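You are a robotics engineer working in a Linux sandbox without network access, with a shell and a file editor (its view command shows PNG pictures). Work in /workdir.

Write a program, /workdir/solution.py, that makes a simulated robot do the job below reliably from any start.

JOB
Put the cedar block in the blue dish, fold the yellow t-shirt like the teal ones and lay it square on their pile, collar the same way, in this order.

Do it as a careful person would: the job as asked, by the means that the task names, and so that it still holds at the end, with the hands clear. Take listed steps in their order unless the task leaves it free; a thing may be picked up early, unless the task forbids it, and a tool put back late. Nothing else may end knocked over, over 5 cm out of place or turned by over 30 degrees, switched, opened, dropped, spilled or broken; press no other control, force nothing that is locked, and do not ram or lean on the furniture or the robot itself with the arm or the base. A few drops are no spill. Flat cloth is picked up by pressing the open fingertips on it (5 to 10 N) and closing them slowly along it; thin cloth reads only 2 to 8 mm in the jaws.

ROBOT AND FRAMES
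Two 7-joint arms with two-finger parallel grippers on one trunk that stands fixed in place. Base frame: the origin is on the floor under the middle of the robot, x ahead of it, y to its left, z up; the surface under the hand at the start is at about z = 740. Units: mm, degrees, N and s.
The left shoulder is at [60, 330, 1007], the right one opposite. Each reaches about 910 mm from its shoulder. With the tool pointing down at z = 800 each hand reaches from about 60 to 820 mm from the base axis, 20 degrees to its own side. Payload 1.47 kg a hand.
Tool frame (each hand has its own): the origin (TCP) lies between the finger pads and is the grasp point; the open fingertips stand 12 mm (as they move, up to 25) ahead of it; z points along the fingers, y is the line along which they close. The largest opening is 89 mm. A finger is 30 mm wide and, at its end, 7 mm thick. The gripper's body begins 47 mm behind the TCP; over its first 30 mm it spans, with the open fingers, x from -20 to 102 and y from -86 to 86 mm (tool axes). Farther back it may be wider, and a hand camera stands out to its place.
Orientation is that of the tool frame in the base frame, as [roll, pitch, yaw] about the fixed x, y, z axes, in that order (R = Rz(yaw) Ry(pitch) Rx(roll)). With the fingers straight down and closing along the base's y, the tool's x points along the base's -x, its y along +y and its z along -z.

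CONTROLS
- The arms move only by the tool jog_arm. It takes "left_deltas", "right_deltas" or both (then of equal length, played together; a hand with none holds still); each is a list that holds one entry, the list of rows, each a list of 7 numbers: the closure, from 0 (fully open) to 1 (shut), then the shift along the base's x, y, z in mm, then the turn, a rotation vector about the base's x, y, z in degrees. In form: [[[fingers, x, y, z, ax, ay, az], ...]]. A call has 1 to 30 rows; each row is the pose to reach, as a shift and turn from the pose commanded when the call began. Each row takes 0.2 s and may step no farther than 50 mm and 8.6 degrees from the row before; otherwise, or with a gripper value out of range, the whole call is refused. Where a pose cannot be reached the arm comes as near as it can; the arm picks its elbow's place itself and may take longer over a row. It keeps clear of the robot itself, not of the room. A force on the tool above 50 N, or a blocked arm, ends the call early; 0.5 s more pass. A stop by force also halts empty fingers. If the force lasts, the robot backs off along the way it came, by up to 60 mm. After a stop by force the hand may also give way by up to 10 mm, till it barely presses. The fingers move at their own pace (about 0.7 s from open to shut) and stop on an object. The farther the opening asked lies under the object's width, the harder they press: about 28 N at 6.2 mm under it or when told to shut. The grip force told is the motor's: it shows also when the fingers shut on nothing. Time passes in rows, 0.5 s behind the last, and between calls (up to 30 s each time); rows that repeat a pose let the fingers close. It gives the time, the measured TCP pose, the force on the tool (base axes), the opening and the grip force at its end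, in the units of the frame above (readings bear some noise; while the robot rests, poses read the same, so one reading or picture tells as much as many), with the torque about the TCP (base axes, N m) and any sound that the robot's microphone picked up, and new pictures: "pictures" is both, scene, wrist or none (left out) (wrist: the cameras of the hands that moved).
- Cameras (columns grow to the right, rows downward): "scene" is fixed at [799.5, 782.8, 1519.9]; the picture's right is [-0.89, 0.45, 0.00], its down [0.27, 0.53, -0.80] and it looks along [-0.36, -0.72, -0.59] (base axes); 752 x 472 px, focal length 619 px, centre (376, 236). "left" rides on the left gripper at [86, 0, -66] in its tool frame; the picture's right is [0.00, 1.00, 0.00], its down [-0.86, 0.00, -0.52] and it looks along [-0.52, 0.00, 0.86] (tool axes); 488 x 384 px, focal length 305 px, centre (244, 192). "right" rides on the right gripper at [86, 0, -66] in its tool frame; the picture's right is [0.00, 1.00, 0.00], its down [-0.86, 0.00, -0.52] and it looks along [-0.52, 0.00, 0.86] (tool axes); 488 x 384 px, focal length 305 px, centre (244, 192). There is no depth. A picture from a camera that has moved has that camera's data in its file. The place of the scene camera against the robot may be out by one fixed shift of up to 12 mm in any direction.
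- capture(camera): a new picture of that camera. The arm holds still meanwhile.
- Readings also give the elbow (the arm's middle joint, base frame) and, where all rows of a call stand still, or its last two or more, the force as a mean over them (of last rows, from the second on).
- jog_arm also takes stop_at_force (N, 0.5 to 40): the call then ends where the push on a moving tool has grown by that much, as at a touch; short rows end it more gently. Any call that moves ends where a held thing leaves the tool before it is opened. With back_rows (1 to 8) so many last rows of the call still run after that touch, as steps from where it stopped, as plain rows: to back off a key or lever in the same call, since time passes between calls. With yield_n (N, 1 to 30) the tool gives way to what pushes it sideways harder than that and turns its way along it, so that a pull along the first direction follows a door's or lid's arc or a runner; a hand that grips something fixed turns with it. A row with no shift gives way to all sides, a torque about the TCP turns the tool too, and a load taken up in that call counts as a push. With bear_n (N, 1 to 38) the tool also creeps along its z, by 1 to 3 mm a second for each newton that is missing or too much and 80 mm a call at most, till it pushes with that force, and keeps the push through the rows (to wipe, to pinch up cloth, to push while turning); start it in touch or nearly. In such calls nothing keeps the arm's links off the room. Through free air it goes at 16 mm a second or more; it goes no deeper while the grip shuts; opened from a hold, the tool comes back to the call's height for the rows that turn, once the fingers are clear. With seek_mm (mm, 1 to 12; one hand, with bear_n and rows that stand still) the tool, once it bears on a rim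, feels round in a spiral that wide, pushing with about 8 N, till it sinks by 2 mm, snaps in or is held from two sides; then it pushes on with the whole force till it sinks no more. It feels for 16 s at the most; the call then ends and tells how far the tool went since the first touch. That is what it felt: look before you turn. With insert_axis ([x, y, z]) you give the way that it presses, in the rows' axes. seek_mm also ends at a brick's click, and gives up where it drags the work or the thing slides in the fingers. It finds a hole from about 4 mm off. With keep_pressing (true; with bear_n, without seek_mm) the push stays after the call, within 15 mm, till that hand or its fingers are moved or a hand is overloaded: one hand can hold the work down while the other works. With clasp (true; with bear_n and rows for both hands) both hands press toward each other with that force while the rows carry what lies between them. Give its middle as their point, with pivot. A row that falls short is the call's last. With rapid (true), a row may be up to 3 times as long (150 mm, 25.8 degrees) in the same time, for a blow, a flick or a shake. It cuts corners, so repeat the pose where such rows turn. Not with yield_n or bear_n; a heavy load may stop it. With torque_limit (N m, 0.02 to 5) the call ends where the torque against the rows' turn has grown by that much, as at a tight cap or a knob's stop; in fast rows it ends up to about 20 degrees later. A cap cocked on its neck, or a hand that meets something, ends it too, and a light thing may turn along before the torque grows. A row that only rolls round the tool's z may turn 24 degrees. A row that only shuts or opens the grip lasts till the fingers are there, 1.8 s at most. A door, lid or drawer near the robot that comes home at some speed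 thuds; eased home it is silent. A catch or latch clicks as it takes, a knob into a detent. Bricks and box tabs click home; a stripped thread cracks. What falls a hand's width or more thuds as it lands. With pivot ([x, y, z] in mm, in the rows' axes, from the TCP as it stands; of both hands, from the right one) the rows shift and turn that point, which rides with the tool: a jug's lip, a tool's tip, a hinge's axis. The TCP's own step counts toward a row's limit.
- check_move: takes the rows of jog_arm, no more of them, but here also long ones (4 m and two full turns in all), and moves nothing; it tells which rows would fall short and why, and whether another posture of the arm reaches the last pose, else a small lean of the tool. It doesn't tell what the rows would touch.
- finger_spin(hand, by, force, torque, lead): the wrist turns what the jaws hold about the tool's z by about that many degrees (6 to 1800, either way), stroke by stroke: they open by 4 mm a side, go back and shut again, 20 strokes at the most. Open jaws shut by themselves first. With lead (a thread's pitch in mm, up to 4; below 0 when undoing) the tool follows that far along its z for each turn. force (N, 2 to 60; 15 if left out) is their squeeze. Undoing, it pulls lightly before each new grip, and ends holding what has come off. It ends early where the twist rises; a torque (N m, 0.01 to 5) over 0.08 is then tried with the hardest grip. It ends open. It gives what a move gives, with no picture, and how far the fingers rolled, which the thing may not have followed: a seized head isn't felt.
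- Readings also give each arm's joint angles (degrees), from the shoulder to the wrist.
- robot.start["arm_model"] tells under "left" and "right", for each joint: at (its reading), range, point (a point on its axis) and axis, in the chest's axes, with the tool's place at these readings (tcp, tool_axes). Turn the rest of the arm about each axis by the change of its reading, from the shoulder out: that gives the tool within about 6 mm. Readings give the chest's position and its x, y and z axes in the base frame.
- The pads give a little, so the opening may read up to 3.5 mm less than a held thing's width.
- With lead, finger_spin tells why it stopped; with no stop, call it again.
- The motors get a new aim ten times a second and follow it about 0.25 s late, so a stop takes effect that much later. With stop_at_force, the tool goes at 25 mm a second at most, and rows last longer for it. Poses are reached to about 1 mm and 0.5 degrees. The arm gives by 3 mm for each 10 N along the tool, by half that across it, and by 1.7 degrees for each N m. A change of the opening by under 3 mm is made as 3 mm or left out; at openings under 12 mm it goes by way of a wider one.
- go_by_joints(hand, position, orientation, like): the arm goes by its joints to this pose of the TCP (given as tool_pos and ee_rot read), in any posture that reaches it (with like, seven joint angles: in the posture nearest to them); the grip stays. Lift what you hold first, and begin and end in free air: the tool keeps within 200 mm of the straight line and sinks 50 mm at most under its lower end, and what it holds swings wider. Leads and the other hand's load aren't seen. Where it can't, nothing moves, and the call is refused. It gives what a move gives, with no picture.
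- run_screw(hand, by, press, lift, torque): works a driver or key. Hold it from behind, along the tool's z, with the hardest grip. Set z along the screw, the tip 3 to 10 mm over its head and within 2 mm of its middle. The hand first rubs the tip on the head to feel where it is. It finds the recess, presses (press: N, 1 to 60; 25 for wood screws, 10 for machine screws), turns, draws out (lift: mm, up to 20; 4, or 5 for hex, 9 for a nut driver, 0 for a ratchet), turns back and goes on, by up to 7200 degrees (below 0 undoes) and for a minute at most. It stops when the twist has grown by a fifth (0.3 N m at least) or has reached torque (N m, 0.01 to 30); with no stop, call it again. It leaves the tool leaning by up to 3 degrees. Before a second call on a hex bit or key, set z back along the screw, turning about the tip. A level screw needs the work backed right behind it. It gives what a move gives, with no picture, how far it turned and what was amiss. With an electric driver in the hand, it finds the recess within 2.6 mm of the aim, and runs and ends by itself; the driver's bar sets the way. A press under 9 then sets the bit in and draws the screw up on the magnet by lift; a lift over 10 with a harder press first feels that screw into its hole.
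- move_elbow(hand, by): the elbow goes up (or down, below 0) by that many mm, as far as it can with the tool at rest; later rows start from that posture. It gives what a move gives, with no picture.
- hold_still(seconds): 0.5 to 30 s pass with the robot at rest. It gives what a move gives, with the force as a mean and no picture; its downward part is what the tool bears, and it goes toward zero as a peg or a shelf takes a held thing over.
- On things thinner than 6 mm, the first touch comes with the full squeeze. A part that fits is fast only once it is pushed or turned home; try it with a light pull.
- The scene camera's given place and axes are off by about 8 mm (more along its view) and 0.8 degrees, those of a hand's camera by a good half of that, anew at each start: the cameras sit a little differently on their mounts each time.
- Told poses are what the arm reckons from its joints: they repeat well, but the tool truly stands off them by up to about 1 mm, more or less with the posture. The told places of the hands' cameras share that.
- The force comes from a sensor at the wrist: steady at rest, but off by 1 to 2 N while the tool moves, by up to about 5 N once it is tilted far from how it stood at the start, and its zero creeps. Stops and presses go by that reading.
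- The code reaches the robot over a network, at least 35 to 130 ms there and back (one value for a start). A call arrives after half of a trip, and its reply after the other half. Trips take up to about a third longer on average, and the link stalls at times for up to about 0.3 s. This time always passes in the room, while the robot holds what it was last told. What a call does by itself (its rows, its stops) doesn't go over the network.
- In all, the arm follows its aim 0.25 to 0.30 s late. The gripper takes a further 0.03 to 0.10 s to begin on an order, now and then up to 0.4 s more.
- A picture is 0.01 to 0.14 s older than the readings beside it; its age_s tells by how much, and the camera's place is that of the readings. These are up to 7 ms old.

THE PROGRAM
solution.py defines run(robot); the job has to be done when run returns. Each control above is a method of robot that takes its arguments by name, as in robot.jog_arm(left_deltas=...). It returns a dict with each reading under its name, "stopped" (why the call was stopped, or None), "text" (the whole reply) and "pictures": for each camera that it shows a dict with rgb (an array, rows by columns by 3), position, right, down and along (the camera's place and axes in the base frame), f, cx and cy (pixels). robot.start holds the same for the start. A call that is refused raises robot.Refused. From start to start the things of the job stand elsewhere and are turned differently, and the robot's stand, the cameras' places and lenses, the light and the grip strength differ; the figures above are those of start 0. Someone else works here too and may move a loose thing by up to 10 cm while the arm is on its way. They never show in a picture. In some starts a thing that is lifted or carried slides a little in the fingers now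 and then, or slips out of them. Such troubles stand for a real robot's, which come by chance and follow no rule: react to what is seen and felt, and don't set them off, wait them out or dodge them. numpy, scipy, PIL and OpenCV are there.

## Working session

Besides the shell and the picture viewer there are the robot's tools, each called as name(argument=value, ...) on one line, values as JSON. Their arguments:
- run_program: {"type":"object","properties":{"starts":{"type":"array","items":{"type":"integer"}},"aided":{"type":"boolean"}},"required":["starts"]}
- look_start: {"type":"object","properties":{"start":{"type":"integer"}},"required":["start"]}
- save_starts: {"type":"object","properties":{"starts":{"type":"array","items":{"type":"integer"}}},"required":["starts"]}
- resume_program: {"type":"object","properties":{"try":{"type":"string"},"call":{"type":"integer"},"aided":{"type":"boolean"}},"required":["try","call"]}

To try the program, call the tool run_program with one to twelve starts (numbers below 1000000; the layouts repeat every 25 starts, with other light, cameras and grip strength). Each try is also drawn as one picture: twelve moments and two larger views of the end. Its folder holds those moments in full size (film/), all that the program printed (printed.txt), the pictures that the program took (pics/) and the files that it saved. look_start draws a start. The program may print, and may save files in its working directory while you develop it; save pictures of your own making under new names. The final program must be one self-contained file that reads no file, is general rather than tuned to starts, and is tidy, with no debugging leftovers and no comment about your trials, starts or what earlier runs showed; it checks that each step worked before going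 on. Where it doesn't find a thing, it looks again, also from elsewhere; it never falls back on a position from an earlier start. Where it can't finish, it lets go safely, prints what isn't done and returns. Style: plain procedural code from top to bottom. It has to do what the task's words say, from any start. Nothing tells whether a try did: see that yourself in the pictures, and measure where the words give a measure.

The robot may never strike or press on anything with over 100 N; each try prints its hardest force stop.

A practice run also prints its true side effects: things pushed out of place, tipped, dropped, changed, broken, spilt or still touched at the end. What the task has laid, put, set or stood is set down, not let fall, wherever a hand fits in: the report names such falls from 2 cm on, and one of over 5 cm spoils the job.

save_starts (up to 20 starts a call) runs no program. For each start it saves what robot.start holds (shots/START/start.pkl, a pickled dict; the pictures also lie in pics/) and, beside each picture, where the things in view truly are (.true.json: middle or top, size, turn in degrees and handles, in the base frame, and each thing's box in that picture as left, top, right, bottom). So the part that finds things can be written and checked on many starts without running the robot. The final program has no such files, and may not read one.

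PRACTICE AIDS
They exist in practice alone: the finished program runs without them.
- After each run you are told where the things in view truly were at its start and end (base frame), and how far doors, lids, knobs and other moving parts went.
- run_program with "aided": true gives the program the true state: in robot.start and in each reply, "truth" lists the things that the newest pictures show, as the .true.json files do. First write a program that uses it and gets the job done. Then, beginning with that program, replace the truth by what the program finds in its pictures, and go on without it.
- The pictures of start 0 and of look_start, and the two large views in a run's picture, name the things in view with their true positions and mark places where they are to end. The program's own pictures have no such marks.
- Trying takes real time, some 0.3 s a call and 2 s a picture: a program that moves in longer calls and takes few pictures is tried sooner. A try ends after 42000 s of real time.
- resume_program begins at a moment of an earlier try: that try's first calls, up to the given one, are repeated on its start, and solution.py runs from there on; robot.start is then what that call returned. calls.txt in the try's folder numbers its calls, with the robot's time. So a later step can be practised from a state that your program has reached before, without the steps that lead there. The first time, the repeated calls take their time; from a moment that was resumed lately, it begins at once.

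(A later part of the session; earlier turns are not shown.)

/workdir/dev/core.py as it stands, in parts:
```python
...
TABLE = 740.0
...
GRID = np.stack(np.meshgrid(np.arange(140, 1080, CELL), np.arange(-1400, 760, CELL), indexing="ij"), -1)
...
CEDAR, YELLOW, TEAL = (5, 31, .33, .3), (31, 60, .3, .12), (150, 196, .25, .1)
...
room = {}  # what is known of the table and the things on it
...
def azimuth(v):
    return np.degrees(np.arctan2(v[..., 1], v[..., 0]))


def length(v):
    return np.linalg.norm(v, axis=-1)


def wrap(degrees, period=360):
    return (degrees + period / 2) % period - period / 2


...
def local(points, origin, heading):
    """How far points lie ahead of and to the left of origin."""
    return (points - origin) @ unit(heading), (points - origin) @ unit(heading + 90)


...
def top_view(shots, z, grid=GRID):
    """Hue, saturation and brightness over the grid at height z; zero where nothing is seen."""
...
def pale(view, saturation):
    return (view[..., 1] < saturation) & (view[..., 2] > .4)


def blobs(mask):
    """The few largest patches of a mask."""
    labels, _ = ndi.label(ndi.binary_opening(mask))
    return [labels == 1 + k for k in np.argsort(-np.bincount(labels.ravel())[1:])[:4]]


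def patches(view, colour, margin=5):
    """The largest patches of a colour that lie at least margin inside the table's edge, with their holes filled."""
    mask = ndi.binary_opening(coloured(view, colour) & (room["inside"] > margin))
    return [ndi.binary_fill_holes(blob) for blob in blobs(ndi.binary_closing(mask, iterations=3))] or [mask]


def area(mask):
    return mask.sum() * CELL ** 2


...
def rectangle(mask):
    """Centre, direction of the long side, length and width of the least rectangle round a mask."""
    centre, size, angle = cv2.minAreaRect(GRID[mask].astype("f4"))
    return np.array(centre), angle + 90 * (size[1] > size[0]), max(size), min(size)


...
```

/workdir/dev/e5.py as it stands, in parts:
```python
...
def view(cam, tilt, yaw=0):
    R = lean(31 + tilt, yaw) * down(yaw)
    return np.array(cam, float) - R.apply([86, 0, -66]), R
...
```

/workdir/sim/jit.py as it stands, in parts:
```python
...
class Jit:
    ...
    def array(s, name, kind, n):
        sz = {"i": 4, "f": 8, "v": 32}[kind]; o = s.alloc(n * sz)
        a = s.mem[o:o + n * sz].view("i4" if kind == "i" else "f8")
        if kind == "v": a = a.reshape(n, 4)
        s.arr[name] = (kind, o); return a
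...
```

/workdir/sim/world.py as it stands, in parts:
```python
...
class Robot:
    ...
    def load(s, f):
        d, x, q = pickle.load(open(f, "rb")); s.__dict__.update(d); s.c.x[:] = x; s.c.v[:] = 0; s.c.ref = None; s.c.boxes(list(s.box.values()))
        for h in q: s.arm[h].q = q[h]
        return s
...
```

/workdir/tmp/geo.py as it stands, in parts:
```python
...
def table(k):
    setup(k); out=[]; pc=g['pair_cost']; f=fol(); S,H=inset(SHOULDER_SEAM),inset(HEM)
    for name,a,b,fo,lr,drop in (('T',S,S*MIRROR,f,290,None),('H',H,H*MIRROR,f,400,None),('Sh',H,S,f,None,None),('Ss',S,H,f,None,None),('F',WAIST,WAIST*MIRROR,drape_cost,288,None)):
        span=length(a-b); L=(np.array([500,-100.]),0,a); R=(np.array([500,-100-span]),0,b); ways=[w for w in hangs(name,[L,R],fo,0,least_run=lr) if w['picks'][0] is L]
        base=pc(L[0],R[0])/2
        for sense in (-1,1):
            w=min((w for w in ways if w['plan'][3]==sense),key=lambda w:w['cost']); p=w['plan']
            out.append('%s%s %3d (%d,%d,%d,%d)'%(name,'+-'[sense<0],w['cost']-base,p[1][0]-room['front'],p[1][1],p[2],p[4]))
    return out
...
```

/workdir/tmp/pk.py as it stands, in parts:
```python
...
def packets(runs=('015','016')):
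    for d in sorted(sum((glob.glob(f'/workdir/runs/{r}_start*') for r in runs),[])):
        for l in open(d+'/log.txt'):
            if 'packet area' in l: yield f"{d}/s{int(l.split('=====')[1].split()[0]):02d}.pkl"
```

```bash
cd /workdir; sed -n 860,1317p dev/core.py
```

```text
            span = (way["span"] + way["stretch"]) * (way["stretch"] > 0)
            return way["name"] if pinch(grasps) and lay_out(grasps, way["drop"], plan, span) else "lost"
        tried.append(way)
        if len(tried) == 30:
            break
    return None


# ---------------------------------------------------------------- opening the shirt

def either_hand(a, b):
    return np.minimum(pair_cost(a, b), pair_cost(b, a))


def inset(point):
    """Where the pattern is pinched for this corner."""
    return point + 24 * unit(azimuth(MIDDLE - point))


def lay_strand(grasps):
    """Trail the shirt from one hand over the table, so that both ends of the strand can be pinched, and later its middle."""
    def next_cost(spot):
        held_end = spot(0, 20)
        return sum(either_hand(held_end, spot(left, DIAGONAL - 30)) + either_hand(held_end, spot(left, 300)) / 4 for left in (-45, 45)) / 2
    body = np.array([(side * (30 + 12 * k), DIAGONAL * k / 6) for k in range(7) for side in (1, 0, -1)])
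    plan = plan_lays(hold_of(grasps), DIAGONAL, DIAGONAL, body, next_cost, {1: 0, -1: 0})[0]
    return "strand" if lay_out(grasps, DIAGONAL, plan) else "lost"


def farthest_corner(shirt, point):
    """The pick at a sharp corner far from this point that the right hand can take."""
    place, outward, _ = max(corners(shirt), key=lambda c: length(c[0] - point) + 100 * c[2]
                            - pinch_cost("right", shifted(c[0], c[1], -22), c[1]))
    return shifted(place, outward, -22), outward + 180


def draw_out(shirt, pick):
    """Hang the shirt from one pick and lay it in a strand: the opposite corner comes to lie at the far end.

    It is lifted toward its middle, so that it peels off what it lies on instead of dragging that along.
    """
    spot, inward = pick[:2]
    grasps = {"right": grasp_at("right", spot, inward, inward + 180)}
    take_turn("right")
    if not pinch(grasps):
        return "lost"
    middle, heading, hold = hold_of(grasps)
    over = (middle + GRID[shirt].mean(0)) / 2
    over[0] = min(over[0], room["back"] - 150)
    move([holding(hold, middle, heading, TABLE + 130), holding(hold, over, heading, TABLE + DIAGONAL + 40)])
    grasps["right"]["spot"] = over
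    return lay_strand(grasps)


def hang_by_diagonal(shirt):
    """Take both ends of a strand that runs from a shoulder to a hem corner: this bares the other shoulder."""
    found = corners(shirt)
    near = min(found, key=lambda c: length(c[0] - room["let_go_at"]["right"]))
    far = max(found, key=lambda c: length(c[0] - near[0]))
    log("strand", near, far, length(far[0] - near[0])) #D
    if length(far[0] - near[0]) < .8 * DIAGONAL:
        return None
    picks = [(shifted(place, outward, -22), outward + 180, inset(point))
             for (place, outward, _), point in ((near, SHOULDER_SEAM * MIRROR), (far, HEM))]

    def following(put):
        ends = [put(pick[2]) for pick in picks]
        return sum(np.minimum(*(either_hand(put(inset(corner)), end) for end in ends)) for corner in (SHOULDER_SEAM, HEM * MIRROR)) / 2
    return hang(hangs("diagonal", picks, following, drop=320, least_run=300, stretch=45))


def rim_of(shirt):
    return GRID[shirt & ~ndi.binary_erosion(shirt)]


def pick_on_rim(shirt, place, point):
    """The pick at this place on the shirt's outline, which is taken to be that point of the pattern."""
    inward = azimuth(GRID[shirt & (length(GRID - place) < 55)].mean(0) - place)
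    return shifted(place, inward, 24), inward, inset(point)


def diagonal_picks(shirt):
    """The corners that can be taken once the shirt is laid down from a diagonal, by name and side.

    The free cuff lies farthest from the hands' line. From there the outline bulges along both shoulders to the one
    hand, and falls straight to the hem corner at the other. A slim peak is the free hem corner instead, and a
    broad one is the whole hem, which shows that the hands held both cuffs.
    """
    left, right = (room["let_go_at"][h] for h in HANDS)
    middle, heading = (left + right) / 2, azimuth(left - right) - 90 * room["sense"]
    rim = rim_of(shirt)
    depth, along = local(rim, middle, heading)
    apex = max(corners(shirt), key=lambda corner: local(corner[0], middle, heading)[0] + 150 * corner[2])[0]
    height, aside = local(apex, middle, heading)
    if height < 170:
        return {}
    ends = {side: rim[(side * along - 3 * np.maximum(0, depth - 25)).argmax()] for side in (1, -1)}
    bulges = {}
    for side, end in ends.items():
        ahead, out = local(GRID[shirt], apex, azimuth(end - apex))
        bulges[side] = ((side * out < 0) & (ahead > 110)).sum() * CELL ** 2
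    top = max(bulges, key=bulges.get)
    log("apex", apex, round(height), bulges) #D
    if height > 235 and np.ptp(along[depth > height - 45]) > 275:
        places = {("hem", side): rim[(depth + side * along / 2).argmax()] for side in (1, -1)}
    elif bulges[top] < 6500:
        top = max(ends, key=lambda side: length(ends[side] - apex))
        places = {("hem", 1): apex, ("hem", -1): ends[-top], ("shoulder", 1): ends[top]}
    else:
        elsewhere = 1000 * ((top * local(rim, apex, azimuth(ends[top] - apex))[1] > 5) | (top * (along - aside) < 0))
        shoulder = rim[(abs(length(rim - apex) - length(CUFF - SHOULDER_SEAM)) + elsewhere).argmin()]
        other = rim[(abs(length(rim - shoulder) - 2 * SHOULDER_SEAM[1]) + elsewhere).argmin()]
        places = {("shoulder", -1): shoulder, ("shoulder", 1): other}
    return {(name, side): pick_on_rim(shirt, place, CORNERS[name] * [1, side]) for (name, side), place in places.items()}


def recognise(view, shirt):
    """Fit the pattern, doubled over the line between the hands that laid it, to the shirt's outline and its print.

    Gives the fit's score, up to 1, and a function that puts points of the pattern on the table.
    """
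    left, right = (room["let_go_at"][h] for h in HANDS)
    middle, heading, sense = (left + right) / 2, azimuth(left - right) - 90, room["sense"]

    def put(points, a, b, sunk):
        along, depth = hanging(points, a, b)
        return shifted(middle, heading, sense * np.clip(depth - sunk, -10, room["laid"] + 20), along)
    depths, alongs = np.meshgrid(np.arange(-100, room["laid"], 5.), np.arange(-400, 400, 5.), indexing="ij")
    window = shifted(middle, heading, sense * depths, alongs)
    on_table = at_points(room["inside"], window) > 0
    seen = at_points(shirt, window) & on_table
    white = GRID[pale(view, .28) & ndi.binary_erosion(shirt, iterations=5)]
    rim, fits = inset(RIM), []
    for a in rim[rim[:, 1] > -1]:
        for b in rim[abs(length(rim - a) - length(left - right) - 15) < 40]:
            along, across = local(OUTLINE, (a + b) / 2, azimuth(a - b))
            meant = sum(length(abs(point) - abs(aim)) < 5 for point, aim in zip((a, b), room["held_by"]))
            for sunk in (0, 25, 50, 80, 120):
                drawn = np.zeros(seen.shape, "u1")
                for side in (1, -1):
                    cv2.fillPoly(drawn, [np.int32(np.column_stack([along + 400, side * across - sunk + 100]) / 5 + .5)], 1)
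                drawn[:17] = 0
                astray = length(put(np.array([PRINT_DEPTH - 10, 0]), a, b, sunk) - white.mean(0)) if len(white) > 200 else 0
                overlap = (drawn & seen).sum() / ((drawn & on_table) | seen).sum()
                fits.append((overlap - np.clip(astray - 40, 0, 150) / 1000 + .03 * meant, a, b, sunk))
    score, *fit = max(fits, key=lambda fit: fit[0])
    log("fit", score, *[np.round(v) for v in fit]) #D
    sketch(lambda points: put(points, *fit)) #D
    room["held_by"] = fit[:2]
    return score, lambda points: put(points, *fit)


def is_bare(point):
    """Tells whether no other layer of the shirt comes near this point of the pattern, the way it was laid."""
    along, depth = hanging(np.vstack([point, SHEET[length(SHEET - point) > 120]]), *room["held_by"])
    return np.hypot(along[1:] - along[0], depth[1:] - depth[0]).min() > 40 and depth[0] < room["laid"]


def open_picks(shirt, put):
    """The corners of the pattern, by name and side, that lie at the shirt's edge with no other layer near them."""
    picks = {}
    for name, corner in CORNERS.items():
        edge = rim_of(shirt) if name == "shoulder" else np.array([found[0] for found in corners(shirt)])
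        for side in (1, -1):
            place = put(corner * [1, side])
            seen = edge[length(edge - place).argmin()]
            log("pick", name, side, place.round(), seen, is_bare(corner * [1, side])) #D
            if is_bare(corner * [1, side]) and at_points(room["inside"], place) > 0 and length(seen - place) < 75:
                picks[name, side] = pick_on_rim(shirt, seen, corner * [1, side])
    return picks


def opening_hangs(shirt, picks, chest_up, face):
    """The ways to hang the shirt from both shoulders or both hem corners, so that it lies open with its chest up."""
    def following(put):
        again = np.minimum(*(either_hand(put(inset(corner)), put(inset(corner * MIRROR))) for corner in (HEM, SHOULDER_SEAM)))
        sun = put(np.array([PRINT_DEPTH - 50, 0]))
        unseen = 2 * np.maximum(0, 40 - at_points(room["inside"], sun)) + np.clip(70 - at_points(room["from_pile"], sun), 0, 70) / 2
        return np.minimum(1.5 * either_hand(put(WAIST), put(WAIST * MIRROR)) + unseen, 100 + again) + again / 3
    return [way for name, least_run in (("shoulder", 350), ("hem", 460)) if (name, 1) in picks and (name, -1) in picks
            for way in hangs(name, [picks[name, 1], picks[name, -1]], following, GRID[shirt].mean(0), face if chest_up else -face,
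                             least_run=least_run)]


# ---------------------------------------------------------------- folding

def on_chest(chest, depth, left=0):
    """Where a point of the pattern lies, going by the print."""
    centre, heading, shear = chest
    return shifted(centre, heading, PRINT_DEPTH - depth, left + shear * max(0, PRINT_DEPTH - depth))


def chest_is_flat(shirt, chest):
    """Tells whether the shirt covers the whole outline of its chest, and nothing lies beyond the collar."""
    collar, heading = on_chest(chest, 0), chest[1]
    shares = (cover(shirt, collar, heading, (-215, -70), (-125, 125)), cover(shirt, collar, heading, (-70, -40), (-95, 95)),
              1 - cover(shirt, collar, heading, (30, 60), (-170, 170)))
    log("chest", np.round(shares, 2)) #D
    return min(shares) > .93


def reach_of(shirt, origin, heading, half_width):
    """How far the shirt reaches from origin along heading, within a strip of that half width."""
    ahead, left = local(GRID[shirt], origin, heading)
    return np.median([ahead[abs(left - middle) < 8].max(initial=0) for middle in np.linspace(-half_width, half_width, 9)])


def drape_ways(spots_of, heading, side, depths):
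    """The ways to take the halved shirt by the fold of one side, at these depths: (cost, side, depths, each hand's spot).

    spots_of puts a point of the pattern on the table. The first hand takes the collar end.
    """
    centre, pile_heading = room["pile"]
    ways = []
    for order, square in ((HANDS, -90), (HANDS[::-1], 90)):
        spots = {h: spots_of(depth, side * SIDE_FOLD) for h, depth in zip(order, depths)}
        cost = (wrap(heading + square) / 55) ** 4 + ((pile_heading + square) / 70) ** 4 + depths[0] - COLLAR_PINCH
        for hand, depth in zip(order, depths):
            cost = cost + pinch_cost(hand, spots[hand], heading, False) + sum(
                carry_cost(hand, shifted(centre, pile_heading, FOLD_DEPTH / 2 - depth, side * offset), room["pile_top"] + height)
                for offset, height in DRAPE) / 3
        ways.append((cost, side, depths, spots))
    return ways


def drape_cost(put):
    """How awkward it would be to take the halved shirt to the pile from where put has it."""
    top = put(np.array([0, 0]))
    heading = azimuth(top - put(np.array([FOLD_DEPTH, 0])))[0]
    costs = np.min([[way[0] for way in drape_ways(lambda depth, left: shifted(top, heading, -depth, left), heading, side,
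                                                  (COLLAR_PINCH, FOLD_DEPTH - 20))] for side in (1, -1)], axis=1)
    return costs.min(0) + np.minimum(costs.max(0), 60) / 2


def halving_hangs(shirt, chest, least_width):
    """The ways to lift the shirt by both sides of its waist and to lay it down with the lower half under the chest."""
    heading = chest[1]
    waist = on_chest(chest, min(FOLD_DEPTH, PRINT_DEPTH + reach_of(shirt, chest[0], heading + 180, 120) - 18))
    edges = {side: min(reach_of(shirt, waist, heading + 90 * side, 15), HALF_WIDTH + 3) for side in (1, -1)}
    log("waist", waist.round(), edges) #D
    if min(edges.values()) < least_width:
        return []
    picks = [(shifted(waist, heading, 0, side * (edge - 20)), heading - 90 * side, np.array([FOLD_DEPTH, side * (edge - 20)]))
             for side, edge in edges.items()]
    return hangs("halved", picks, drape_cost, on_chest(chest, 0), 1000, least_run=FOLD_DEPTH + 50, stretch=0)


def hem_shows(shirt, chest, side):
    """Tells whether the hem of the halved shirt shows beside the shoulder."""
    return cover(shirt, on_chest(chest, 0), chest[1], (-42, -34), sorted((side * 140, side * 155))) > .7


def lay_on_pile(shirt, chest):
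    """Lift the halved shirt by one side fold and drape it on the pile in an S, which folds both sides under.

    Where the hem doesn't show, the pinch lies farther from the shoulder, so as to catch the lower half too.
    """
    heading = chest[1]
    fold = PRINT_DEPTH + reach_of(shirt, chest[0], heading + 180, 90)
    ways = [way for side in (1, -1) for way in drape_ways(lambda *point: on_chest(chest, *point), heading, side,
                                                          (COLLAR_PINCH + 18 * (not hem_shows(shirt, chest, side)), fold - 20))]
    both_ready()
    centre, pile_heading = room["pile"]
    for cost, side, depths, spots in sorted(ways, key=lambda way: way[0]):
        log("drape way", round(cost), side, list(spots), np.round(depths)) #D
        if cost > 400:
            break
        (first, second), inward = spots, heading - 90 * side
        grasps = {first: grasp_at(first, spots[first], inward, heading, False)}
        grasps[second] = grasp_at(second, spots[second], inward, heading, False, min(24 + max(0, grasps[first]["tilt"]), 50))
        # The cloth sags toward its fold as it hangs, so the hands aim a little toward the collar.
        sag = .6 * (depths[0] - COLLAR_PINCH) + 2 + 4 * side * np.sign(SHOULDER[first][1])
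        ahead = fold / 2 - np.mean(depths) + sag

        def stops(lean):
            middle, held_heading, hold = hold_of(grasps, -2, lean)
            turned = held_heading + wrap(pile_heading - azimuth(spots[first] - spots[second]))
            way = [(shifted(centre, pile_heading, ahead, side * offset), turned, room["pile_top"] + height) for offset, height in DRAPE]
            return ([holding(hold, shifted(middle, inward, 15), held_heading, TABLE + 170)]
                    + swing(hold, (shifted(middle, inward, 45), held_heading, TABLE + 390), way[0]), [holding(hold, *stop) for stop in way[1:]])
        # The hands lean apart by a little more than it takes to keep the arms clear of each other.
        leans = [lean for lean in (0, 9, 18, 26) if can_reach(approach(grasps) + sum(stops(lean), []))][:2]
        if not leans:
            continue
        if not pinch(grasps):
            return "lost"
        lift, drape = stops(leans[-1])
        move(lift + lift[-1:] * 4)
        if not holds(HANDS):
            return lay_aside(grasps)
        move(drape, step=36)
        let_go(HANDS)
        room["shirt_y"] = centre[1]
        return "piled"
    return None


def lay_aside(grasps):
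    """After a slip, lay the shirt on the table with the hand that still holds it."""
    for hand in HANDS:
        if holds([hand]):
            make_room_for(hand)
            lay_strand({hand: dict(grasps[hand], spot=held_point(hand, grasps[hand]["tip"]))})
    return "lost"


def look_at_pile():
    """Two pictures from above the pile: one from straight over it, and one from beside."""
    centre, heading = room["pile"]
    hand = HANDS[int(centre[1] < 0)]
    make_room_for(hand)
    return [photos([{hand: camera_pose([*shifted(centre, heading, ahead, left), 1230], 0, heading)}])[hand]
            for ahead, left in ((-30, 0), (-90, 150 * np.sign(SHOULDER[hand][1])))]


def thickness(shots):
    """How high the shirt stands on the pile, from the heights at which its weave matches in two pictures."""
    grid = shifted(*room["pile"], *np.meshgrid(np.arange(-105, 95, 1.5), np.arange(-90, 90, 1.5)))
    heights, matches = np.arange(0, 90, 2), []
    for height in heights:
        charts = [np.log(top_view([shot], room["pile_top"] + height, grid)[..., 2] + .05) for shot in shots]
        a, b = (chart - ndi.gaussian_filter(chart, 3) for chart in charts)
        both, first, second = (ndi.gaussian_filter(product, 7) for product in (a * b, a * a, b * b))
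        matches.append(both / np.sqrt(first * second + 1e-12))
    return np.percentile(heights[np.argmax(matches, axis=0)], 97)


def flaw_on_pile():
    """How far the shirt is from lying neatly on the pile, as the largest share of any tolerance that it uses up."""
    shots = look_at_pile()
    centre, heading = room["pile"]
    view = top_view(shots[:1], room["pile_top"] + 15)
    shirt = patches(view, YELLOW)[0]
    chest = find_print(view, shirt)
    if chest is None:
        packet(shots) #D
        return np.inf
    edges = np.array([reach_of(shirt, centre, heading + turn, 75) for turn in (0, 90, 180, 270)])
    off = edges - np.tile(FOLDED, 2) / 2
    farthest = np.array([local(GRID[shirt], centre, heading + turn)[0].max() for turn in (0, 90, 180, 270)])
    flaws = {
        "turned": abs(wrap(chest[1] - heading)) / 12,
        "collar off the middle": abs(local(on_chest(chest, PRINT_DEPTH / 2), centre, heading)[1] - (off[1] - off[3]) / 2) / 22,
        "edges": abs(off).max() / 22,
        "size": abs(off[:2] + off[2:]).max() / 19,
        "sticking out": ((farthest - edges) / [20, 15, 15, 15]).max(),
        "gaps": (1 - cover(shirt, centre, heading, (15 - edges[2], edges[0] - 25), (15 - edges[3], edges[1] - 15))) / .03,
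        "pile uncovered": distance_from(shirt)[patches(view, TEAL)[0]].max(initial=0) / 32,
        "lumpy": thickness(shots) / 48,
    }
    log("on pile", "off", off.round(), "out", (farthest - edges).round(), np.round([*local(chest[0], *room["pile"]), wrap(chest[1] - heading)]), {k[:4]: round(float(v), 2) for k, v in flaws.items()}) #D
    packet(shots) #D
    return max(flaws.values())


def find_shirt(shots):
    """The pictures, their view from above and the shirt in it, if all of its outline is seen."""
    view = top_view(shots, room["shirt_z"])
    shirt = patches(view, YELLOW, -70)[0]
    unseen = ndi.binary_dilation(shirt, iterations=3) & (view[..., 2] == 0) & (room["inside"] > (0 if len(shots) < 6 else 45))
    return (shots, view, shirt) if area(shirt) > 15000 and unseen.sum() < 40 else None


def find_chest(shots, view, shirt, toward=None):
    """The shirt's print, from the joined view or, where that has a seam through it, from a single picture."""
    views = (top_view([shot], room["shirt_z"]) for shot in shots)
    return (find_print(view, shirt) or next(filter(None, (find_print(single, shirt & (single[..., 2] > 0)) for single in views)), None)
            or find_print(view, shirt, toward))


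def next_step(steps, shots, view, shirt):
    """Do the most advanced step that the shirt's state allows, and tell which one it was."""
    last, step, picks = steps[-1], None, {}
    chest_up = area(pale(view, .28) & ndi.binary_erosion(shirt, iterations=6)) > 1000
    if last == "strand":
        step = hang_by_diagonal(shirt) or draw_out(shirt, farthest_corner(shirt, room["let_go_at"]["right"]))
    elif last == "diagonal":
        picks = diagonal_picks(shirt)
        step = hang(opening_hangs(shirt, picks, chest_up, 40))
    elif last in CORNERS:
        score, put = recognise(view, shirt)
        tries = steps[::-1].index("diagonal")
        chest = find_chest(shots, view, shirt, azimuth(put(MIDDLE / 2) - put(MIDDLE)) if last == "shoulder" else None)
        if score > .7 and chest:
            step = hang(halving_hangs(shirt, chest, 125 if tries > 1 else 148))
        if score > .7 and tries < 5 and not step:
            picks = open_picks(shirt, put)
            step = hang(opening_hangs(shirt, picks, chest_up, 150))
    elif last == "halved" and (chest := find_chest(shots, view, shirt)) and chest_is_flat(shirt, chest):
        size = sum(reach_of(shirt, chest[0], chest[1] + turn, 90) for turn in (0, 180))
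        log("halved", size, [hem_shows(shirt, chest, side) for side in (1, -1)]) #D
        if abs(size - FOLDED[0]) < 15 and (steps[-2] == "halved" or any(hem_shows(shirt, chest, side) for side in (1, -1))):
            step = lay_on_pile(shirt, chest)
        if not step and steps[-2] != "halved":
            step = hang(halving_hangs(shirt, chest, 125))
    if step:
        return step
    shoulders = [(pinch_cost("right", *pick[:2]), pick) for (name, _), pick in picks.items() if name == "shoulder"]
    cost, pick = min(shoulders, key=lambda shoulder: shoulder[0], default=(np.inf, None))
    return draw_out(shirt, pick if cost < 60 else farthest_corner(shirt, GRID[shirt].mean(0)))


def fold_shirt():
    """Look and take the next step until the shirt lies neatly on the pile; tells whether it does."""
    steps = ["heap"]
    while len(steps) <= MOST_STEPS:
        y = room["shirt_y"]
        room["shirt_z"] = room["pile_top"] + 12 if steps[-1] == "piled" else TABLE + 5
        seen = search(find_shirt, [(y,), (y - 200,), (y + 200,), (y, 560), (-700,), (300,)])
        if seen is None:
            return False
        room["shirt_y"] = GRID[seen[2]].mean(0)[1]
        map_pile(seen[0])
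        show(steps, seen[0], seen[2]) #D
        try:
            steps.append(next_step(steps, *seen))
        except arms["robot"].Refused:
            log("REFUSED") #D
            steps.append("lost")
            free_hands()
        if steps[-1] == "piled":
            flaw = flaw_on_pile()
            if flaw < min(.78 + .05 * steps.count("piled"), 1) or len(steps) > MOST_STEPS - 5:
                return flaw < 1
    return False


def do_job():
    """Gives what is not done, if anything."""
    unfold_arms()
    calibrate_cameras()
    if not search(map_table, [(200, 420, 850), (-30, 420), (400, 420)]):
        return "the table was not found, so neither the block nor the shirt was moved"
    if not put_block_in_dish():
        return "the block is not in the dish, and the shirt is not folded"
    y = room["dish"][1] - 260
    if not search(map_pile, [(y,), (y - 250,), (y + 250,), (y, 560)]):
        return "the pile was not found, so the shirt is not folded"
    room["shirt_y"] = room["work_y"] = room["pile"][0][1] - 380
    checks = {"the shirt does not lie neatly folded on the pile": fold_shirt(), "the block is no longer in the dish": put_block_in_dish()}
    return ", and ".join(fault for fault, fine in checks.items() if not fine)


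def run(robot):
    arms.update(robot=robot, **{h: {"gap": OPEN, "mount": np.zeros(2)} for h in HANDS})
    room.update(pile_top=TABLE + 41, dish=np.array([500, 250]))
    watch(robot) #D
    note(robot.start)
    try:
        undone = do_job()
    except robot.Refused as refusal:
        free_hands()
        undone = f"the job was broken off because a move was refused ({refusal})"
    rise()
    print(f"Not done: {undone}." if undone else "The block is in the dish and the shirt lies folded on the pile.")
    finish() #D
```

```bash
cd /workdir; cat dev/final.py dev/build.py dev/ed.py; cat tmp/load.py tmp/pk.py tmp/p3.py; ls; ls tmp | head -100
```

```text
src=open('/workdir/dev/core.py').read()
out=''.join(l for l in src.splitlines(True) if not l.rstrip().endswith(('#H','#D')))
open('/workdir/solution.py','w').write(out.rstrip('\n')+'\n')
import sys,re
src=open('/workdir/dev/core.py').read(); hooks=open('/workdir/dev/hooks.py').read()
out=''.join(hooks if l.rstrip().endswith('#H') else l for l in src.splitlines(True))
open('/workdir/solution.py','w').write(out)
class Ed:
    def __init__(s,f='/workdir/dev/core.py'): s.f=f; s.s=open(f).read()
    def __call__(s,a,b):
        assert s.s.count(a)==1,(a,s.s.count(a)); s.s=s.s.replace(a,b)
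    def func(s,name,new):
        import re
        m=re.search(r'^def %s\(.*?(?=^\S|\Z)'%name,s.s,re.S|re.M)
        i=m.start(); m2=re.compile(r'^\S',re.M).search(s.s,s.s.index('\n',i)+1); j=m2.start() if m2 else len(s.s)
        s.s=s.s[:i]+(new.strip('\n')+'\n\n\n' if new else '')+s.s[j:]
    def save(s): open(s.f,'w').write(s.s)
import pickle,glob,sys,os,numpy as np,cv2
os.chdir('/workdir/tmp')
g={}; exec(compile(open('/workdir/dev/core.py').read(),'core.py','exec'),g); g['log']=lambda *a:None
def load(f):
    d=pickle.load(open(f,'rb'))
    for s in d['shots']: s['rgb']=s['rgb'].astype('f4')
    g['room'].clear(); g['room'].update({k:(v.astype('f4') if isinstance(v,np.ndarray) and v.ndim==2 else v) for k,v in d['room'].items()})
    return d
exec(open('/workdir/tmp/load.py').read())
globals().update({k:v for k,v in g.items() if not k.startswith('__')})
def packets(runs=('015','016')):
    for d in sorted(sum((glob.glob(f'/workdir/runs/{r}_start*') for r in runs),[])):
        for l in open(d+'/log.txt'):
            if 'packet area' in l: yield f"{d}/s{int(l.split('=====')[1].split()[0]):02d}.pkl"
exec(open('/workdir/tmp/pk.py').read())
ims=[]
for f in ['016_start104/s28','016_start106/s07','016_start106/s16','016_start101/s10']:
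    d=load(f'/workdir/runs/{f}.pkl'); view=top_view(d['shots'][:1],room['pile_top']+15); shirt=patches(view,YELLOW)[0]
    g['log']=print; print(f,find_print(view,shirt))
    printed = pale(view, .28) & ndi.binary_erosion(shirt, iterations=4)
    c=((room['pile'][0]-GRID[0,0])/CELL).astype(int); sl=np.s_[c[0]-70:c[0]+70,c[1]-70:c[1]+70]
    v=view[...,2]/view[printed,2].max()
    ims.append(np.hstack([np.clip(v*255,0,255)[sl],np.clip(view[...,1]*400,0,255)[sl],(printed&(v>.7))[sl]*255]))
cv2.imwrite('/workdir/tmp/a.png',cv2.resize(np.vstack([np.hstack(ims[:2]),np.hstack(ims[2:])]).astype('u1'),None,fx=2,fy=2,interpolation=0))
d=load('/workdir/runs/016_start101/s04.pkl'); g['log']=lambda *a:None; g['sketch']=lambda *a:None
view=top_view(d['shots'],TABLE+5); shirt=patches(view,YELLOW,-70)[0]; score,put=recognise(view,shirt); P=open_picks(shirt,put); print(room['front'],P)
W=sorted(opening_hangs(shirt,P,False,150),key=lambda w:w['cost']); print([(w['name'],round(w['cost']),w['plan']) for w in W[:3]])
a,b=P['shoulder',1][0],P['shoulder',-1][0]; print(pair_cost(a,b),[(pinch_cost(h,p,azimuth(a-b)),at_points(room['inside'],p)) for h,p in zip(HANDS,(a,b))])
dev
pics
runs
shots
sim
solution.py
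start0
tmp
A
A.txt
A2
A2.txt
B
B.txt
C
C.txt
C1.txt
C2.txt
D
D.txt
E
E.txt
F
F.txt
G.txt
H
H.txt
I
I.txt
L
a.png
a1
a1.png
a1.txt
a2.png
a3.png
a4.png
b.png
bg14
bg14.txt
bg15
bg15.txt
c.png
col.py
core_bg.py
crops.py
d2.py
d3.py
d4.py
d5.py
dv.py
e.py
e1.py
e2.py
e3.py
e4.py
e5.py
geo.py
gm.py
grid.py
gsec
iktest.py
lay.py
lg.sh
load.py
log.txt
lp.py
lp.txt
m0.png
m1.png
m2.png
mm.py
mont.py
o.png
o1
o2
o2.png
o3
o4
ortho.py
p1.py
p2.py
p3.py
pics.pkl
pk.py
q1.py
rows.py
rows0.py
s1.png
s1_raw.png
s2.png
s2_raw.png
s3.png
s3_raw.png
st.py
sum.py
sw.py
t1.py
t2.py
t3.py
t4.py
tb.py
v10.py
v11.py
v7.py
v8.py
v9.py
wd.py
```

```bash
cd /workdir; cat dev/hooks.py; cat tmp/sum.py; python3 tmp/sum.py 016
```

```text
import pickle, time
T0 = time.time()
DEV = dict(t=0, pics=[], truth=None, n=0, calls=0)
def log(*a):
    with open("log.txt", "a") as f: print("%5.1f" % DEV["t"], *[np.round(x, 2) if isinstance(x, float) else x for x in a], file=f)
def heard(r):
    DEV["t"] = r.get("time_s", DEV["t"]); DEV["calls"] += 1
    if r.get("truth"): DEV["truth"] = r["truth"]
    if "left_tool_pos" in r or "right_tool_pos" in r:
        log("      |", *["%s %s w%.1f f%s q%s" % (h[0], np.round(r[h + "_tool_pos"]).astype(int).tolist(), r[h + "_grip_width"], np.round(r[h + "_contact_force"]).astype(int).tolist(), np.round(r[h + "_joint angles"]).astype(int).tolist()) for h in HANDS if h + "_tool_pos" in r], r.get("stopped") or "", "W%d" % (time.time() - T0))
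def keep(hand, shot, reply): pass
class Watch:
    def __init__(s, r): s.r = r
    def __getattr__(s, k): return getattr(s.r, k)
    def jog_arm(s, **a):
        rows = [a[k][0] for k in ("left_deltas", "right_deltas") if k in a]; hs = [h for h in HANDS if h + "_deltas" in a]
        want = a.get("pictures") == "none" and all(r[-1][0] > .99 for r in rows) and "bear_n" not in a and len(rows) == 2 and "stop_at_force" not in a
        rep = s.r.jog_arm(**(dict(a, pictures="scene") if want else a))
        if want and "scene" in rep.get("pictures", {}): cv2.imwrite("g%02d_%04d.png" % (DEV["n"], rep["time_s"]), rep["pictures"]["scene"]["rgb"][..., ::-1])
        return rep
def watch(robot): arms["robot"] = Watch(robot)


def show(steps, shots, shirt):
    DEV["n"] += 1; v = top_view(shots, TABLE + 5 if steps[-1] != "piled" else room["pile_top"] + 8)
    im = np.clip(cv2.cvtColor(v, cv2.COLOR_HSV2BGR) * 190, 0, 255).astype("u1"); ij = lambda p: tuple(int(x) for x in ((np.array(p[:2]) - GRID[0, 0]) / CELL)[::-1])
    for c in corners(shirt): cv2.circle(im, ij(c[0]), 2, (0, 0, 255), -1)
    T = [t for t in DEV["truth"] or [] if "own_corners" in t]
    if T:
        for p, col in zip(T[0]["own_corners"] + [T[0]["neck"]], [(255, 0, 0), (255, 255, 0), (0, 255, 0), (255, 0, 255), (255, 255, 255)]): cv2.circle(im, ij(p), 4, col, 1)
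    c = ij([room["front"] + 270, GRID[shirt].mean(0)[1]]); DEV["c"] = np.array(c); im = cv2.getRectSubPix(im, (380, 330), c)[::-1, ::-1].copy()
    cv2.putText(im, "%d %s t=%d" % (DEV["n"], steps[-1], DEV["t"]), (4, 14), 0, .5, (0, 255, 255)); cv2.imwrite("v%02d.png" % DEV["n"], im)
    log("=====", DEV["n"], steps, "area", area(shirt), T, "wall", round(time.time() - T0))
    pickle.dump(dict(steps=list(steps), shots=[dict(s, rgb=s["rgb"].astype("f2")) for s in shots], truth=T, room={k: (v.astype("f2") if np.ndim(v) == 2 else v) if isinstance(v, np.ndarray) else v for k, v in room.items() if k != "shots"},
                     arms={h: {k: arms[h][k] for k in ("grey", "mount")} for h in HANDS}, t=DEV["t"]), open("s%02d.pkl" % DEV["n"], "wb"))
def sketch(put):
    im = cv2.imread("v%02d.png" % DEV["n"]); c = DEV["c"]; dense = np.vstack([np.linspace(p, q, 20) for p, q in zip(OUTLINE, np.roll(OUTLINE, -1, 0))])
    cv2.polylines(im, [np.int32(np.array([189.5, 164.5]) - (((put(dense) - GRID[0, 0]) / CELL)[:, ::-1] - c))], True, (0, 0, 255), 1); cv2.imwrite("v%02d.png" % DEV["n"], im)
def packet(shots):
    DEV["n"] += 1; (c, h), z = room["pile"], room["pile_top"] + 10; s = shots[0]; P = shifted(c, h, *np.meshgrid(np.arange(165, -165, -1.), np.arange(190, -190, -1.), indexing="ij"))
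    ray = np.dstack([P, np.full(P.shape[:2], z)]) - s["position"]; u, v = ((s[k] - .5 + s["f"] * (ray @ s[a]) / (ray @ s["along"])).astype("f4") for k, a in (("cx", "right"), ("cy", "down")))
    im = np.clip(cv2.remap(s["rgb"].astype("f4"), u, v, cv2.INTER_CUBIC)[..., ::-1] * 190, 0, 255).astype("u1").copy(); a, b = (room["pile_size"] / 2).astype(int)
    cv2.rectangle(im, (190 - b, 165 - a), (190 + b, 165 + a), (0, 0, 255), 1); cv2.putText(im, "%d piled t=%d" % (DEV["n"], DEV["t"]), (4, 14), 0, .5, (0, 0, 255)); cv2.imwrite("v%02d.png" % DEV["n"], im)
    T = [t for t in DEV["truth"] or [] if "own_corners" in t]; log("=====", DEV["n"], "packet area", T)
    pickle.dump(dict(steps=["piled"], shots=[dict(s, rgb=s["rgb"].astype("f2")) for s in shots], truth=T, room={k: (v.astype("f2") if np.ndim(v) == 2 else v) if isinstance(v, np.ndarray) else v for k, v in room.items()}, t=DEV["t"]), open("s%02d.pkl" % DEV["n"], "wb"))
def finish(): log("end", DEV["truth"])
import sys,glob,re,ast,os
tot=[]
for d in sorted(glob.glob('/workdir/tmp/%s/*_*'%sys.argv[1])+glob.glob('/workdir/runs/%s_*'%sys.argv[1]),key=lambda d:[int(x) for x in re.findall(r'\d+',d.split('/')[-1])]):
    L=open(d+'/log.txt').read().splitlines(); st=[l for l in L if '=====' in l and "['" in l]
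    if not st: continue
    steps=ast.literal_eval(re.search(r"\['.*?'\]",st[-1]).group(0)); ok=[l for l in L if 'on pile' in l]
    print(d.split('/')[-1].ljust(5),len(steps),' '.join(dict(heap='',strand='s',diagonal='D',side='S',flat='H',hem='H',shoulders='T',shoulder='T',halved='F',piled='P',lost='x')[s] for s in steps),'|',[o[14:] for o in ok], sorted({l.split('!! ')[1].split(':')[0] for l in L if '!!' in l}))
016_start100 22  s s D T s D T s D T F F P s s D T s D T F | ["off [ -2.  -2.   5. -20.] out [10.  8. 10.  9.] [-68.  -5.   3.] {'turn': 0.26, 'coll': 0.18, 'edge': 0.9, 'size': 1.17, 'stic': 0.69, 'gaps': 0.0, 'pile': 0.65, 'lump': 0.67}", "off [-7.  3. -0.  8.] out [2. 1. 8. 3.] [-80.   2.   6.] {'turn': 0.46, 'coll': 0.03, 'edge': 0.38, 'size': 0.62, 'stic': 0.51, 'gaps': 0.0, 'pile': 0.0, 'lump': 0.75}"] []
016_start101 21  s D H s D T F F P s s D s D s D s D T F | ["off [ 6.  7. 18. -0.] out [13.  2. 24.  6.] [-55.   7.   2.] {'turn': 0.2, 'coll': 0.15, 'edge': 0.82, 'size': 1.24, 'stic': 1.6, 'gaps': 0.15, 'pile': 0.0, 'lump': 0.79}", "off [ 7. 17. -4. -5.] out [9. 3. 3. 2.] [-69.   2.   1.] {'turn': 0.05, 'coll': 0.5, 'edge': 0.75, 'size': 0.61, 'stic': 0.45, 'gaps': 0.0, 'pile': 0.0, 'lump': 0.62}"] []
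016_start102 7  s s D T H F | [] []
016_start103 5  s D H F | ["off [-5. -1. -2. -4.] out [2. 2. 3. 2.] [-82.  -4.   1.] {'turn': 0.06, 'coll': 0.16, 'edge': 0.23, 'size': 0.38, 'stic': 0.21, 'gaps': 0.15, 'pile': 0.0, 'lump': 0.38}"] []
016_start104 26  s D s D T F s D T F P s s D s D T s D T s D T T F | ["off [12.  1. -8.  9.] out [12.  1.  3. 18.] [-64.   7.  -4.] {'turn': 0.35, 'coll': 0.57, 'edge': 0.53, 'size': 0.56, 'stic': 1.18, 'gaps': 0.0, 'pile': 0.0, 'lump': 0.88}"] []
016_start105 11  s s D T F F s D H F | ["off [ 7. -0. -8.  3.] out [4. 5. 8. 2.] [-77.  -3.   3.] {'turn': 0.29, 'coll': 0.23, 'edge': 0.36, 'size': 0.12, 'stic': 0.55, 'gaps': 0.0, 'pile': 0.0, 'lump': 0.67}"] []
016_start106 20  s D H T F P s s s D H T F P s s D T F | ["off [ 11.  -1.  -8. -16.] out [7. 3. 2. 5.] [-67.  -5.   1.] {'turn': 0.09, 'coll': 0.32, 'edge': 0.72, 'size': 0.89, 'stic': 0.36, 'gaps': 0.0, 'pile': 0.79, 'lump': 0.75}"] []
016_start107 6  s s D T F | ["off [ 2. -9. -2.  1.] out [7. 6. 7. 4.] [-64.   5.   5.] {'turn': 0.41, 'coll': 0.44, 'edge': 0.43, 'size': 0.46, 'stic': 0.5, 'gaps': 0.0, 'pile': 0.0, 'lump': 0.5}"] []
016_start108 6  s s D T F | ["off [ 13.   4. -18.   3.] out [5. 8. 1. 1.] [-55.   7.   0.] {'turn': 0.01, 'coll': 0.2, 'edge': 0.82, 'size': 0.35, 'stic': 0.52, 'gaps': 0.15, 'pile': 0.0, 'lump': 0.71}"] []
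016_start109 13  s s D T F P s s s D T F | ["off [ -3.  -4.   2. -10.] out [7. 2. 7. 1.] [-72.  -5.  -2.] {'turn': 0.13, 'coll': 0.51, 'edge': 0.46, 'size': 0.75, 'stic': 0.5, 'gaps': 0.0, 'pile': 0.0, 'lump': 0.92}", "off [ 3. -6.  7. 14.] out [8. 6. 6. 9.] [-62.  -9.   4.] {'turn': 0.32, 'coll': 0.25, 'edge': 0.65, 'size': 0.52, 'stic': 0.57, 'gaps': 0.0, 'pile': 0.0, 'lump': 0.75}"] []
016_start110 14  s s D T T F P s s D H H F | ["off [-6.  2.  6.  7.] out [ 9.  4.  7. 19.] [-80.  -5.   3.] {'turn': 0.28, 'coll': 0.1, 'edge': 0.33, 'size': 0.49, 'stic': 1.27, 'gaps': 0.0, 'pile': 0.0, 'lump': 0.92}", "off [ 4. -1.  1. 11.] out [9. 1. 8. 8.] [-81.  -1.   6.] {'turn': 0.54, 'coll': 0.06, 'edge': 0.49, 'size': 0.52, 'stic': 0.56, 'gaps': 0.15, 'pile': 0.0, 'lump': 0.79}"] []
016_start111 12  s s D H T s D s D T F | ["off [-2. 11.  7. -1.] out [8. 1. 6. 1.] [-80.  -7.  -3.] {'turn': 0.24, 'coll': 0.34, 'edge': 0.52, 'size': 0.55, 'stic': 0.41, 'gaps': 0.3, 'pile': 0.0, 'lump': 0.79}"] []
```

```bash
cd /workdir; cp dev/core.py dev/core_pre17.py; cat > tmp/p4.py <<'EOF'
exec(open('/workdir/tmp/pk.py').read())
def fp(view, garment, thr, sat=.28):
    printed = pale(view, sat) & ndi.binary_erosion(garment, iterations=4)
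    white = [GRID[b] for b in blobs(printed & (view[..., 2] > thr * view[printed, 2].max(initial=0)))[:2] if area(b) > 600]
    if not white: return None
    band, *suns = sorted(white, key=lambda points: -np.trace(np.cov(points.T)))
    centre = band.mean(0)
    heading = azimuth(np.linalg.eigh(np.cov(band.T))[1][:, 0])
    if np.ptp(local(band, centre, heading)[1]) < 88: return 'n%d'%np.ptp(local(band, centre, heading)[1])
    for collar in (wrap(heading), wrap(heading + 180)):
        up, aside = local(suns[0].mean(0), centre, collar) if suns else (0, 0)
        if 36 < up < 66 and abs(aside) < 12: return '%d,%d,%d'%(*centre, collar)
    return 'nosun'
for f in packets():
    d=load(f); view=top_view(d['shots'][:1],room['pile_top']+15); shirt=patches(view,YELLOW)[0]
    print(f[14:], [fp(view,shirt,t) for t in (.7,.6,.5,.4)], fp(view,shirt,.5,.2))
EOF
python3 tmp/p4.py
```

```text
015_start12/s07.pkl ['494,-278,-22', '497,-272,-22', '498,-272,-22', '499,-272,-22'] 499,-271,-22
015_start12/s15.pkl ['515,-280,-33', '516,-279,-33', '517,-279,-33', '517,-280,-32'] 517,-280,-33
015_start13/s07.pkl ['434,178,-20', '435,178,-20', '435,177,-20', '436,177,-20'] 436,177,-20
015_start16/s07.pkl ['607,-167,22', '608,-168,23', '608,-167,23', '609,-167,23'] 609,-167,22
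015_start16/s14.pkl [None, None, None, None] None
015_start2/s12.pkl ['510,157,34', '510,158,34', '510,158,34', '511,158,34'] 511,159,34
015_start23/s10.pkl ['591,-24,-7', '592,-24,-7', '592,-24,-7', '593,-24,-7'] 593,-24,-7
016_start100/s14.pkl ['545,-5,15', '546,-4,15', '546,-4,15', '547,-4,15'] 547,-3,15
016_start100/s24.pkl ['532,-1,18', '533,-1,18', '533,-1,18', '534,-1,18'] 534,0,17
016_start101/s10.pkl ['503,25,0', '503,25,0', '504,25,0', '505,25,1'] 504,26,0
016_start101/s23.pkl ['493,18,-2', '493,18,-2', '494,18,-2', '495,18,-2'] 495,18,-2
016_start102/s08.pkl [None, None, None, None] None
016_start103/s06.pkl ['515,93,-19', '515,93,-19', '516,93,-19', '517,92,-19'] 517,93,-19
016_start104/s12.pkl ['516,-259,27', '513,-252,27', '513,-252,27', '514,-252,27'] 514,-251,26
016_start104/s28.pkl ['nosun', '517,-265,36', '518,-265,36', '519,-265,37'] 518,-264,36
016_start105/s12.pkl ['406,179,-19', '407,178,-18', '407,178,-18', '408,178,-19'] 408,179,-19
016_start106/s07.pkl ['n47', '527,202,4', '527,203,4', '528,202,4'] 528,203,4
016_start106/s16.pkl ['n42', 'n43', 'n43', 'nosun'] n52
016_start106/s23.pkl ['514,233,-12', '514,233,-12', '515,233,-12', '516,233,-11'] 516,233,-12
016_start107/s07.pkl ['520,-165,30', '520,-164,30', '521,-164,30', '521,-164,30'] 521,-163,30
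016_start108/s07.pkl ['504,13,-4', '505,13,-4', '505,13,-4', '507,11,-3'] 506,13,-4
016_start109/s07.pkl ['475,82,-7', '475,82,-7', '476,81,-6', '477,82,-7'] 477,81,-7
016_start109/s15.pkl ['484,81,-1', '485,81,-1', '485,81,-1', '486,80,-1'] 486,81,-1
016_start110/s08.pkl ['487,119,-22', '488,119,-22', '488,119,-22', '489,119,-22'] 489,119,-22
016_start110/s16.pkl ['490,124,-19', '490,124,-19', '490,124,-19', '491,124,-19'] 491,124,-19
016_start111/s13.pkl ['521,67,5', '521,67,6', '522,67,6', '523,68,5'] 522,67,5
```

```bash
cd /workdir; cat > tmp/p5.py <<'EOF'
exec(open('/workdir/tmp/p4.py').read().split('for f in packets')[0])
import collections
n=collections.Counter()
for f in sorted(glob.glob('/workdir/runs/01[56]_start*/s*.pkl')):
    d=load(f)
    if len(d['steps'])==1 and d['steps'][0]=='piled': continue
    last=d['steps'][-1]
    view=top_view(d['shots'],room['pile_top']); T=patches(view,TEAL)[0]
    r=[fp(view,T,t) for t in (.7,.55,.45)]
    ok=[x is not None and ',' in x for x in r]; n['pile',tuple(ok)]+=1
    def far(a,b):
        a,b=[np.array(x.split(','),float) for x in (a,b)]; return length(a[:2]-b[:2])>4 or abs(wrap(a[2]-b[2]))>2
    if ok[0] and (not ok[1] or far(r[0],r[1])): print('PILE',f[14:],last,r)
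    if last in ('shoulder','shoulders','hem','flat','halved'):
        view=top_view(d['shots'],TABLE+5); S=patches(view,YELLOW,-70)[0]
        r=[fp(view,S,t) for t in (.7,.55,.45)]
        ok=[x is not None and ',' in x for x in r]; n['shirt',tuple(ok)]+=1
        if len(set(ok))>1 or (ok[0] and far(r[0],r[1])): print('SHIRT',f[14:],last,r)
print(n)
EOF
python3 tmp/p5.py
```

```text
PILE 016_start104/s01.pkl heap ['499,-271,34', '501,-275,34', '503,-278,34']
SHIRT 016_start104/s07.pkl halved ['nosun', '514,-384,-126', '514,-384,-126']
Counter({('pile', (True, True, True)): 198, ('shirt', (True, True, True)): 63, ('pile', (False, False, False)): 34, ('shirt', (False, False, False)): 17, ('pile', (False, True, True)): 5, ('shirt', (False, True, True)): 1})
```

```bash
cd /workdir; grep -h " pile (" runs/016_start104/log.txt | head -8; cat > tmp/p6.py <<'EOF'
exec(open('/workdir/tmp/p4.py').read().split('for f in packets')[0])
for k in (1,2,3,4,5):
    d=load(f'/workdir/runs/016_start104/s{k:02d}.pkl'); view=top_view(d['shots'],room['pile_top']); T=patches(view,TEAL)[0]
    print([fp(view,T,t) for t in (.7,.6,.55,.5,.45)], rectangle(T))
EOF
python3 tmp/p6.py; ls runs/016_start104 | head -20; cat runs/016_start104/printed.txt
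```

```text
 48.8 pile (array([ 578.98634475, -238.67549458]), np.float64(32.28602771205456))
 52.1 pile (array([ 569.52041728, -223.34126331]), np.float64(34.81690651657621))
 89.8 pile (array([ 576.78845461, -236.49994946]), np.float64(32.44185599757671))
161.5 pile (array([ 577.524903  , -235.84394876]), np.float64(32.69992767684411))
265.3 pile (array([ 576.21434157, -235.27355561]), np.float64(32.39315300722234))
307.7 pile (array([ 578.51482504, -238.53647204]), np.float64(32.07207433443688))
338.1 pile (array([ 574.73601426, -231.6178343 ]), np.float64(32.08548678329089))
468.2 pile (array([ 577.95466965, -237.05545288]), np.float64(31.860375167484477))
['499,-271,34', '500,-273,34', '501,-275,34', '502,-277,33', '503,-278,34'] (array([ 569.67651367, -233.79405212]), 30.963754653930664, 232.89508056640625, 226.37814331054688)
['505,-282,32', '504,-282,32', '504,-282,32', '504,-281,32', '504,-281,32'] (array([ 571.90588379, -233.42350769]), 32.47119140625, 232.69717407226562, 224.41395568847656)
['n47', 'n53', 'n54', 'n56', 'n56'] (array([ 569.42480469, -232.58543396]), 30.25643539428711, 231.06085205078125, 226.7419891357422)
['505,-281,32', '505,-283,32', '505,-282,33', '505,-281,32', '505,-281,32'] (array([ 572.35882568, -233.13526917]), 32.47119140625, 231.6234130859375, 224.41395568847656)
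['n45', 'n49', 'n49', 'n49', 'n49'] (array([ 571.42700195, -233.48318481]), 32.0053825378418, 233.19955444335938, 224.507568359375)
calls.txt
film
film.png
g02_0107.png
g02_0112.png
g04_0182.png
g04_0187.png
g05_0220.png
g05_0226.png
g06_0255.png
g06_0259.png
g08_0326.png
g08_0332.png
g09_0353.png
g09_0358.png
g10_0384.png
g10_0387.png
g11_0408.png
g11_0412.png
g15_0531.png
Not done: the shirt does not lie neatly folded on the pile.
```

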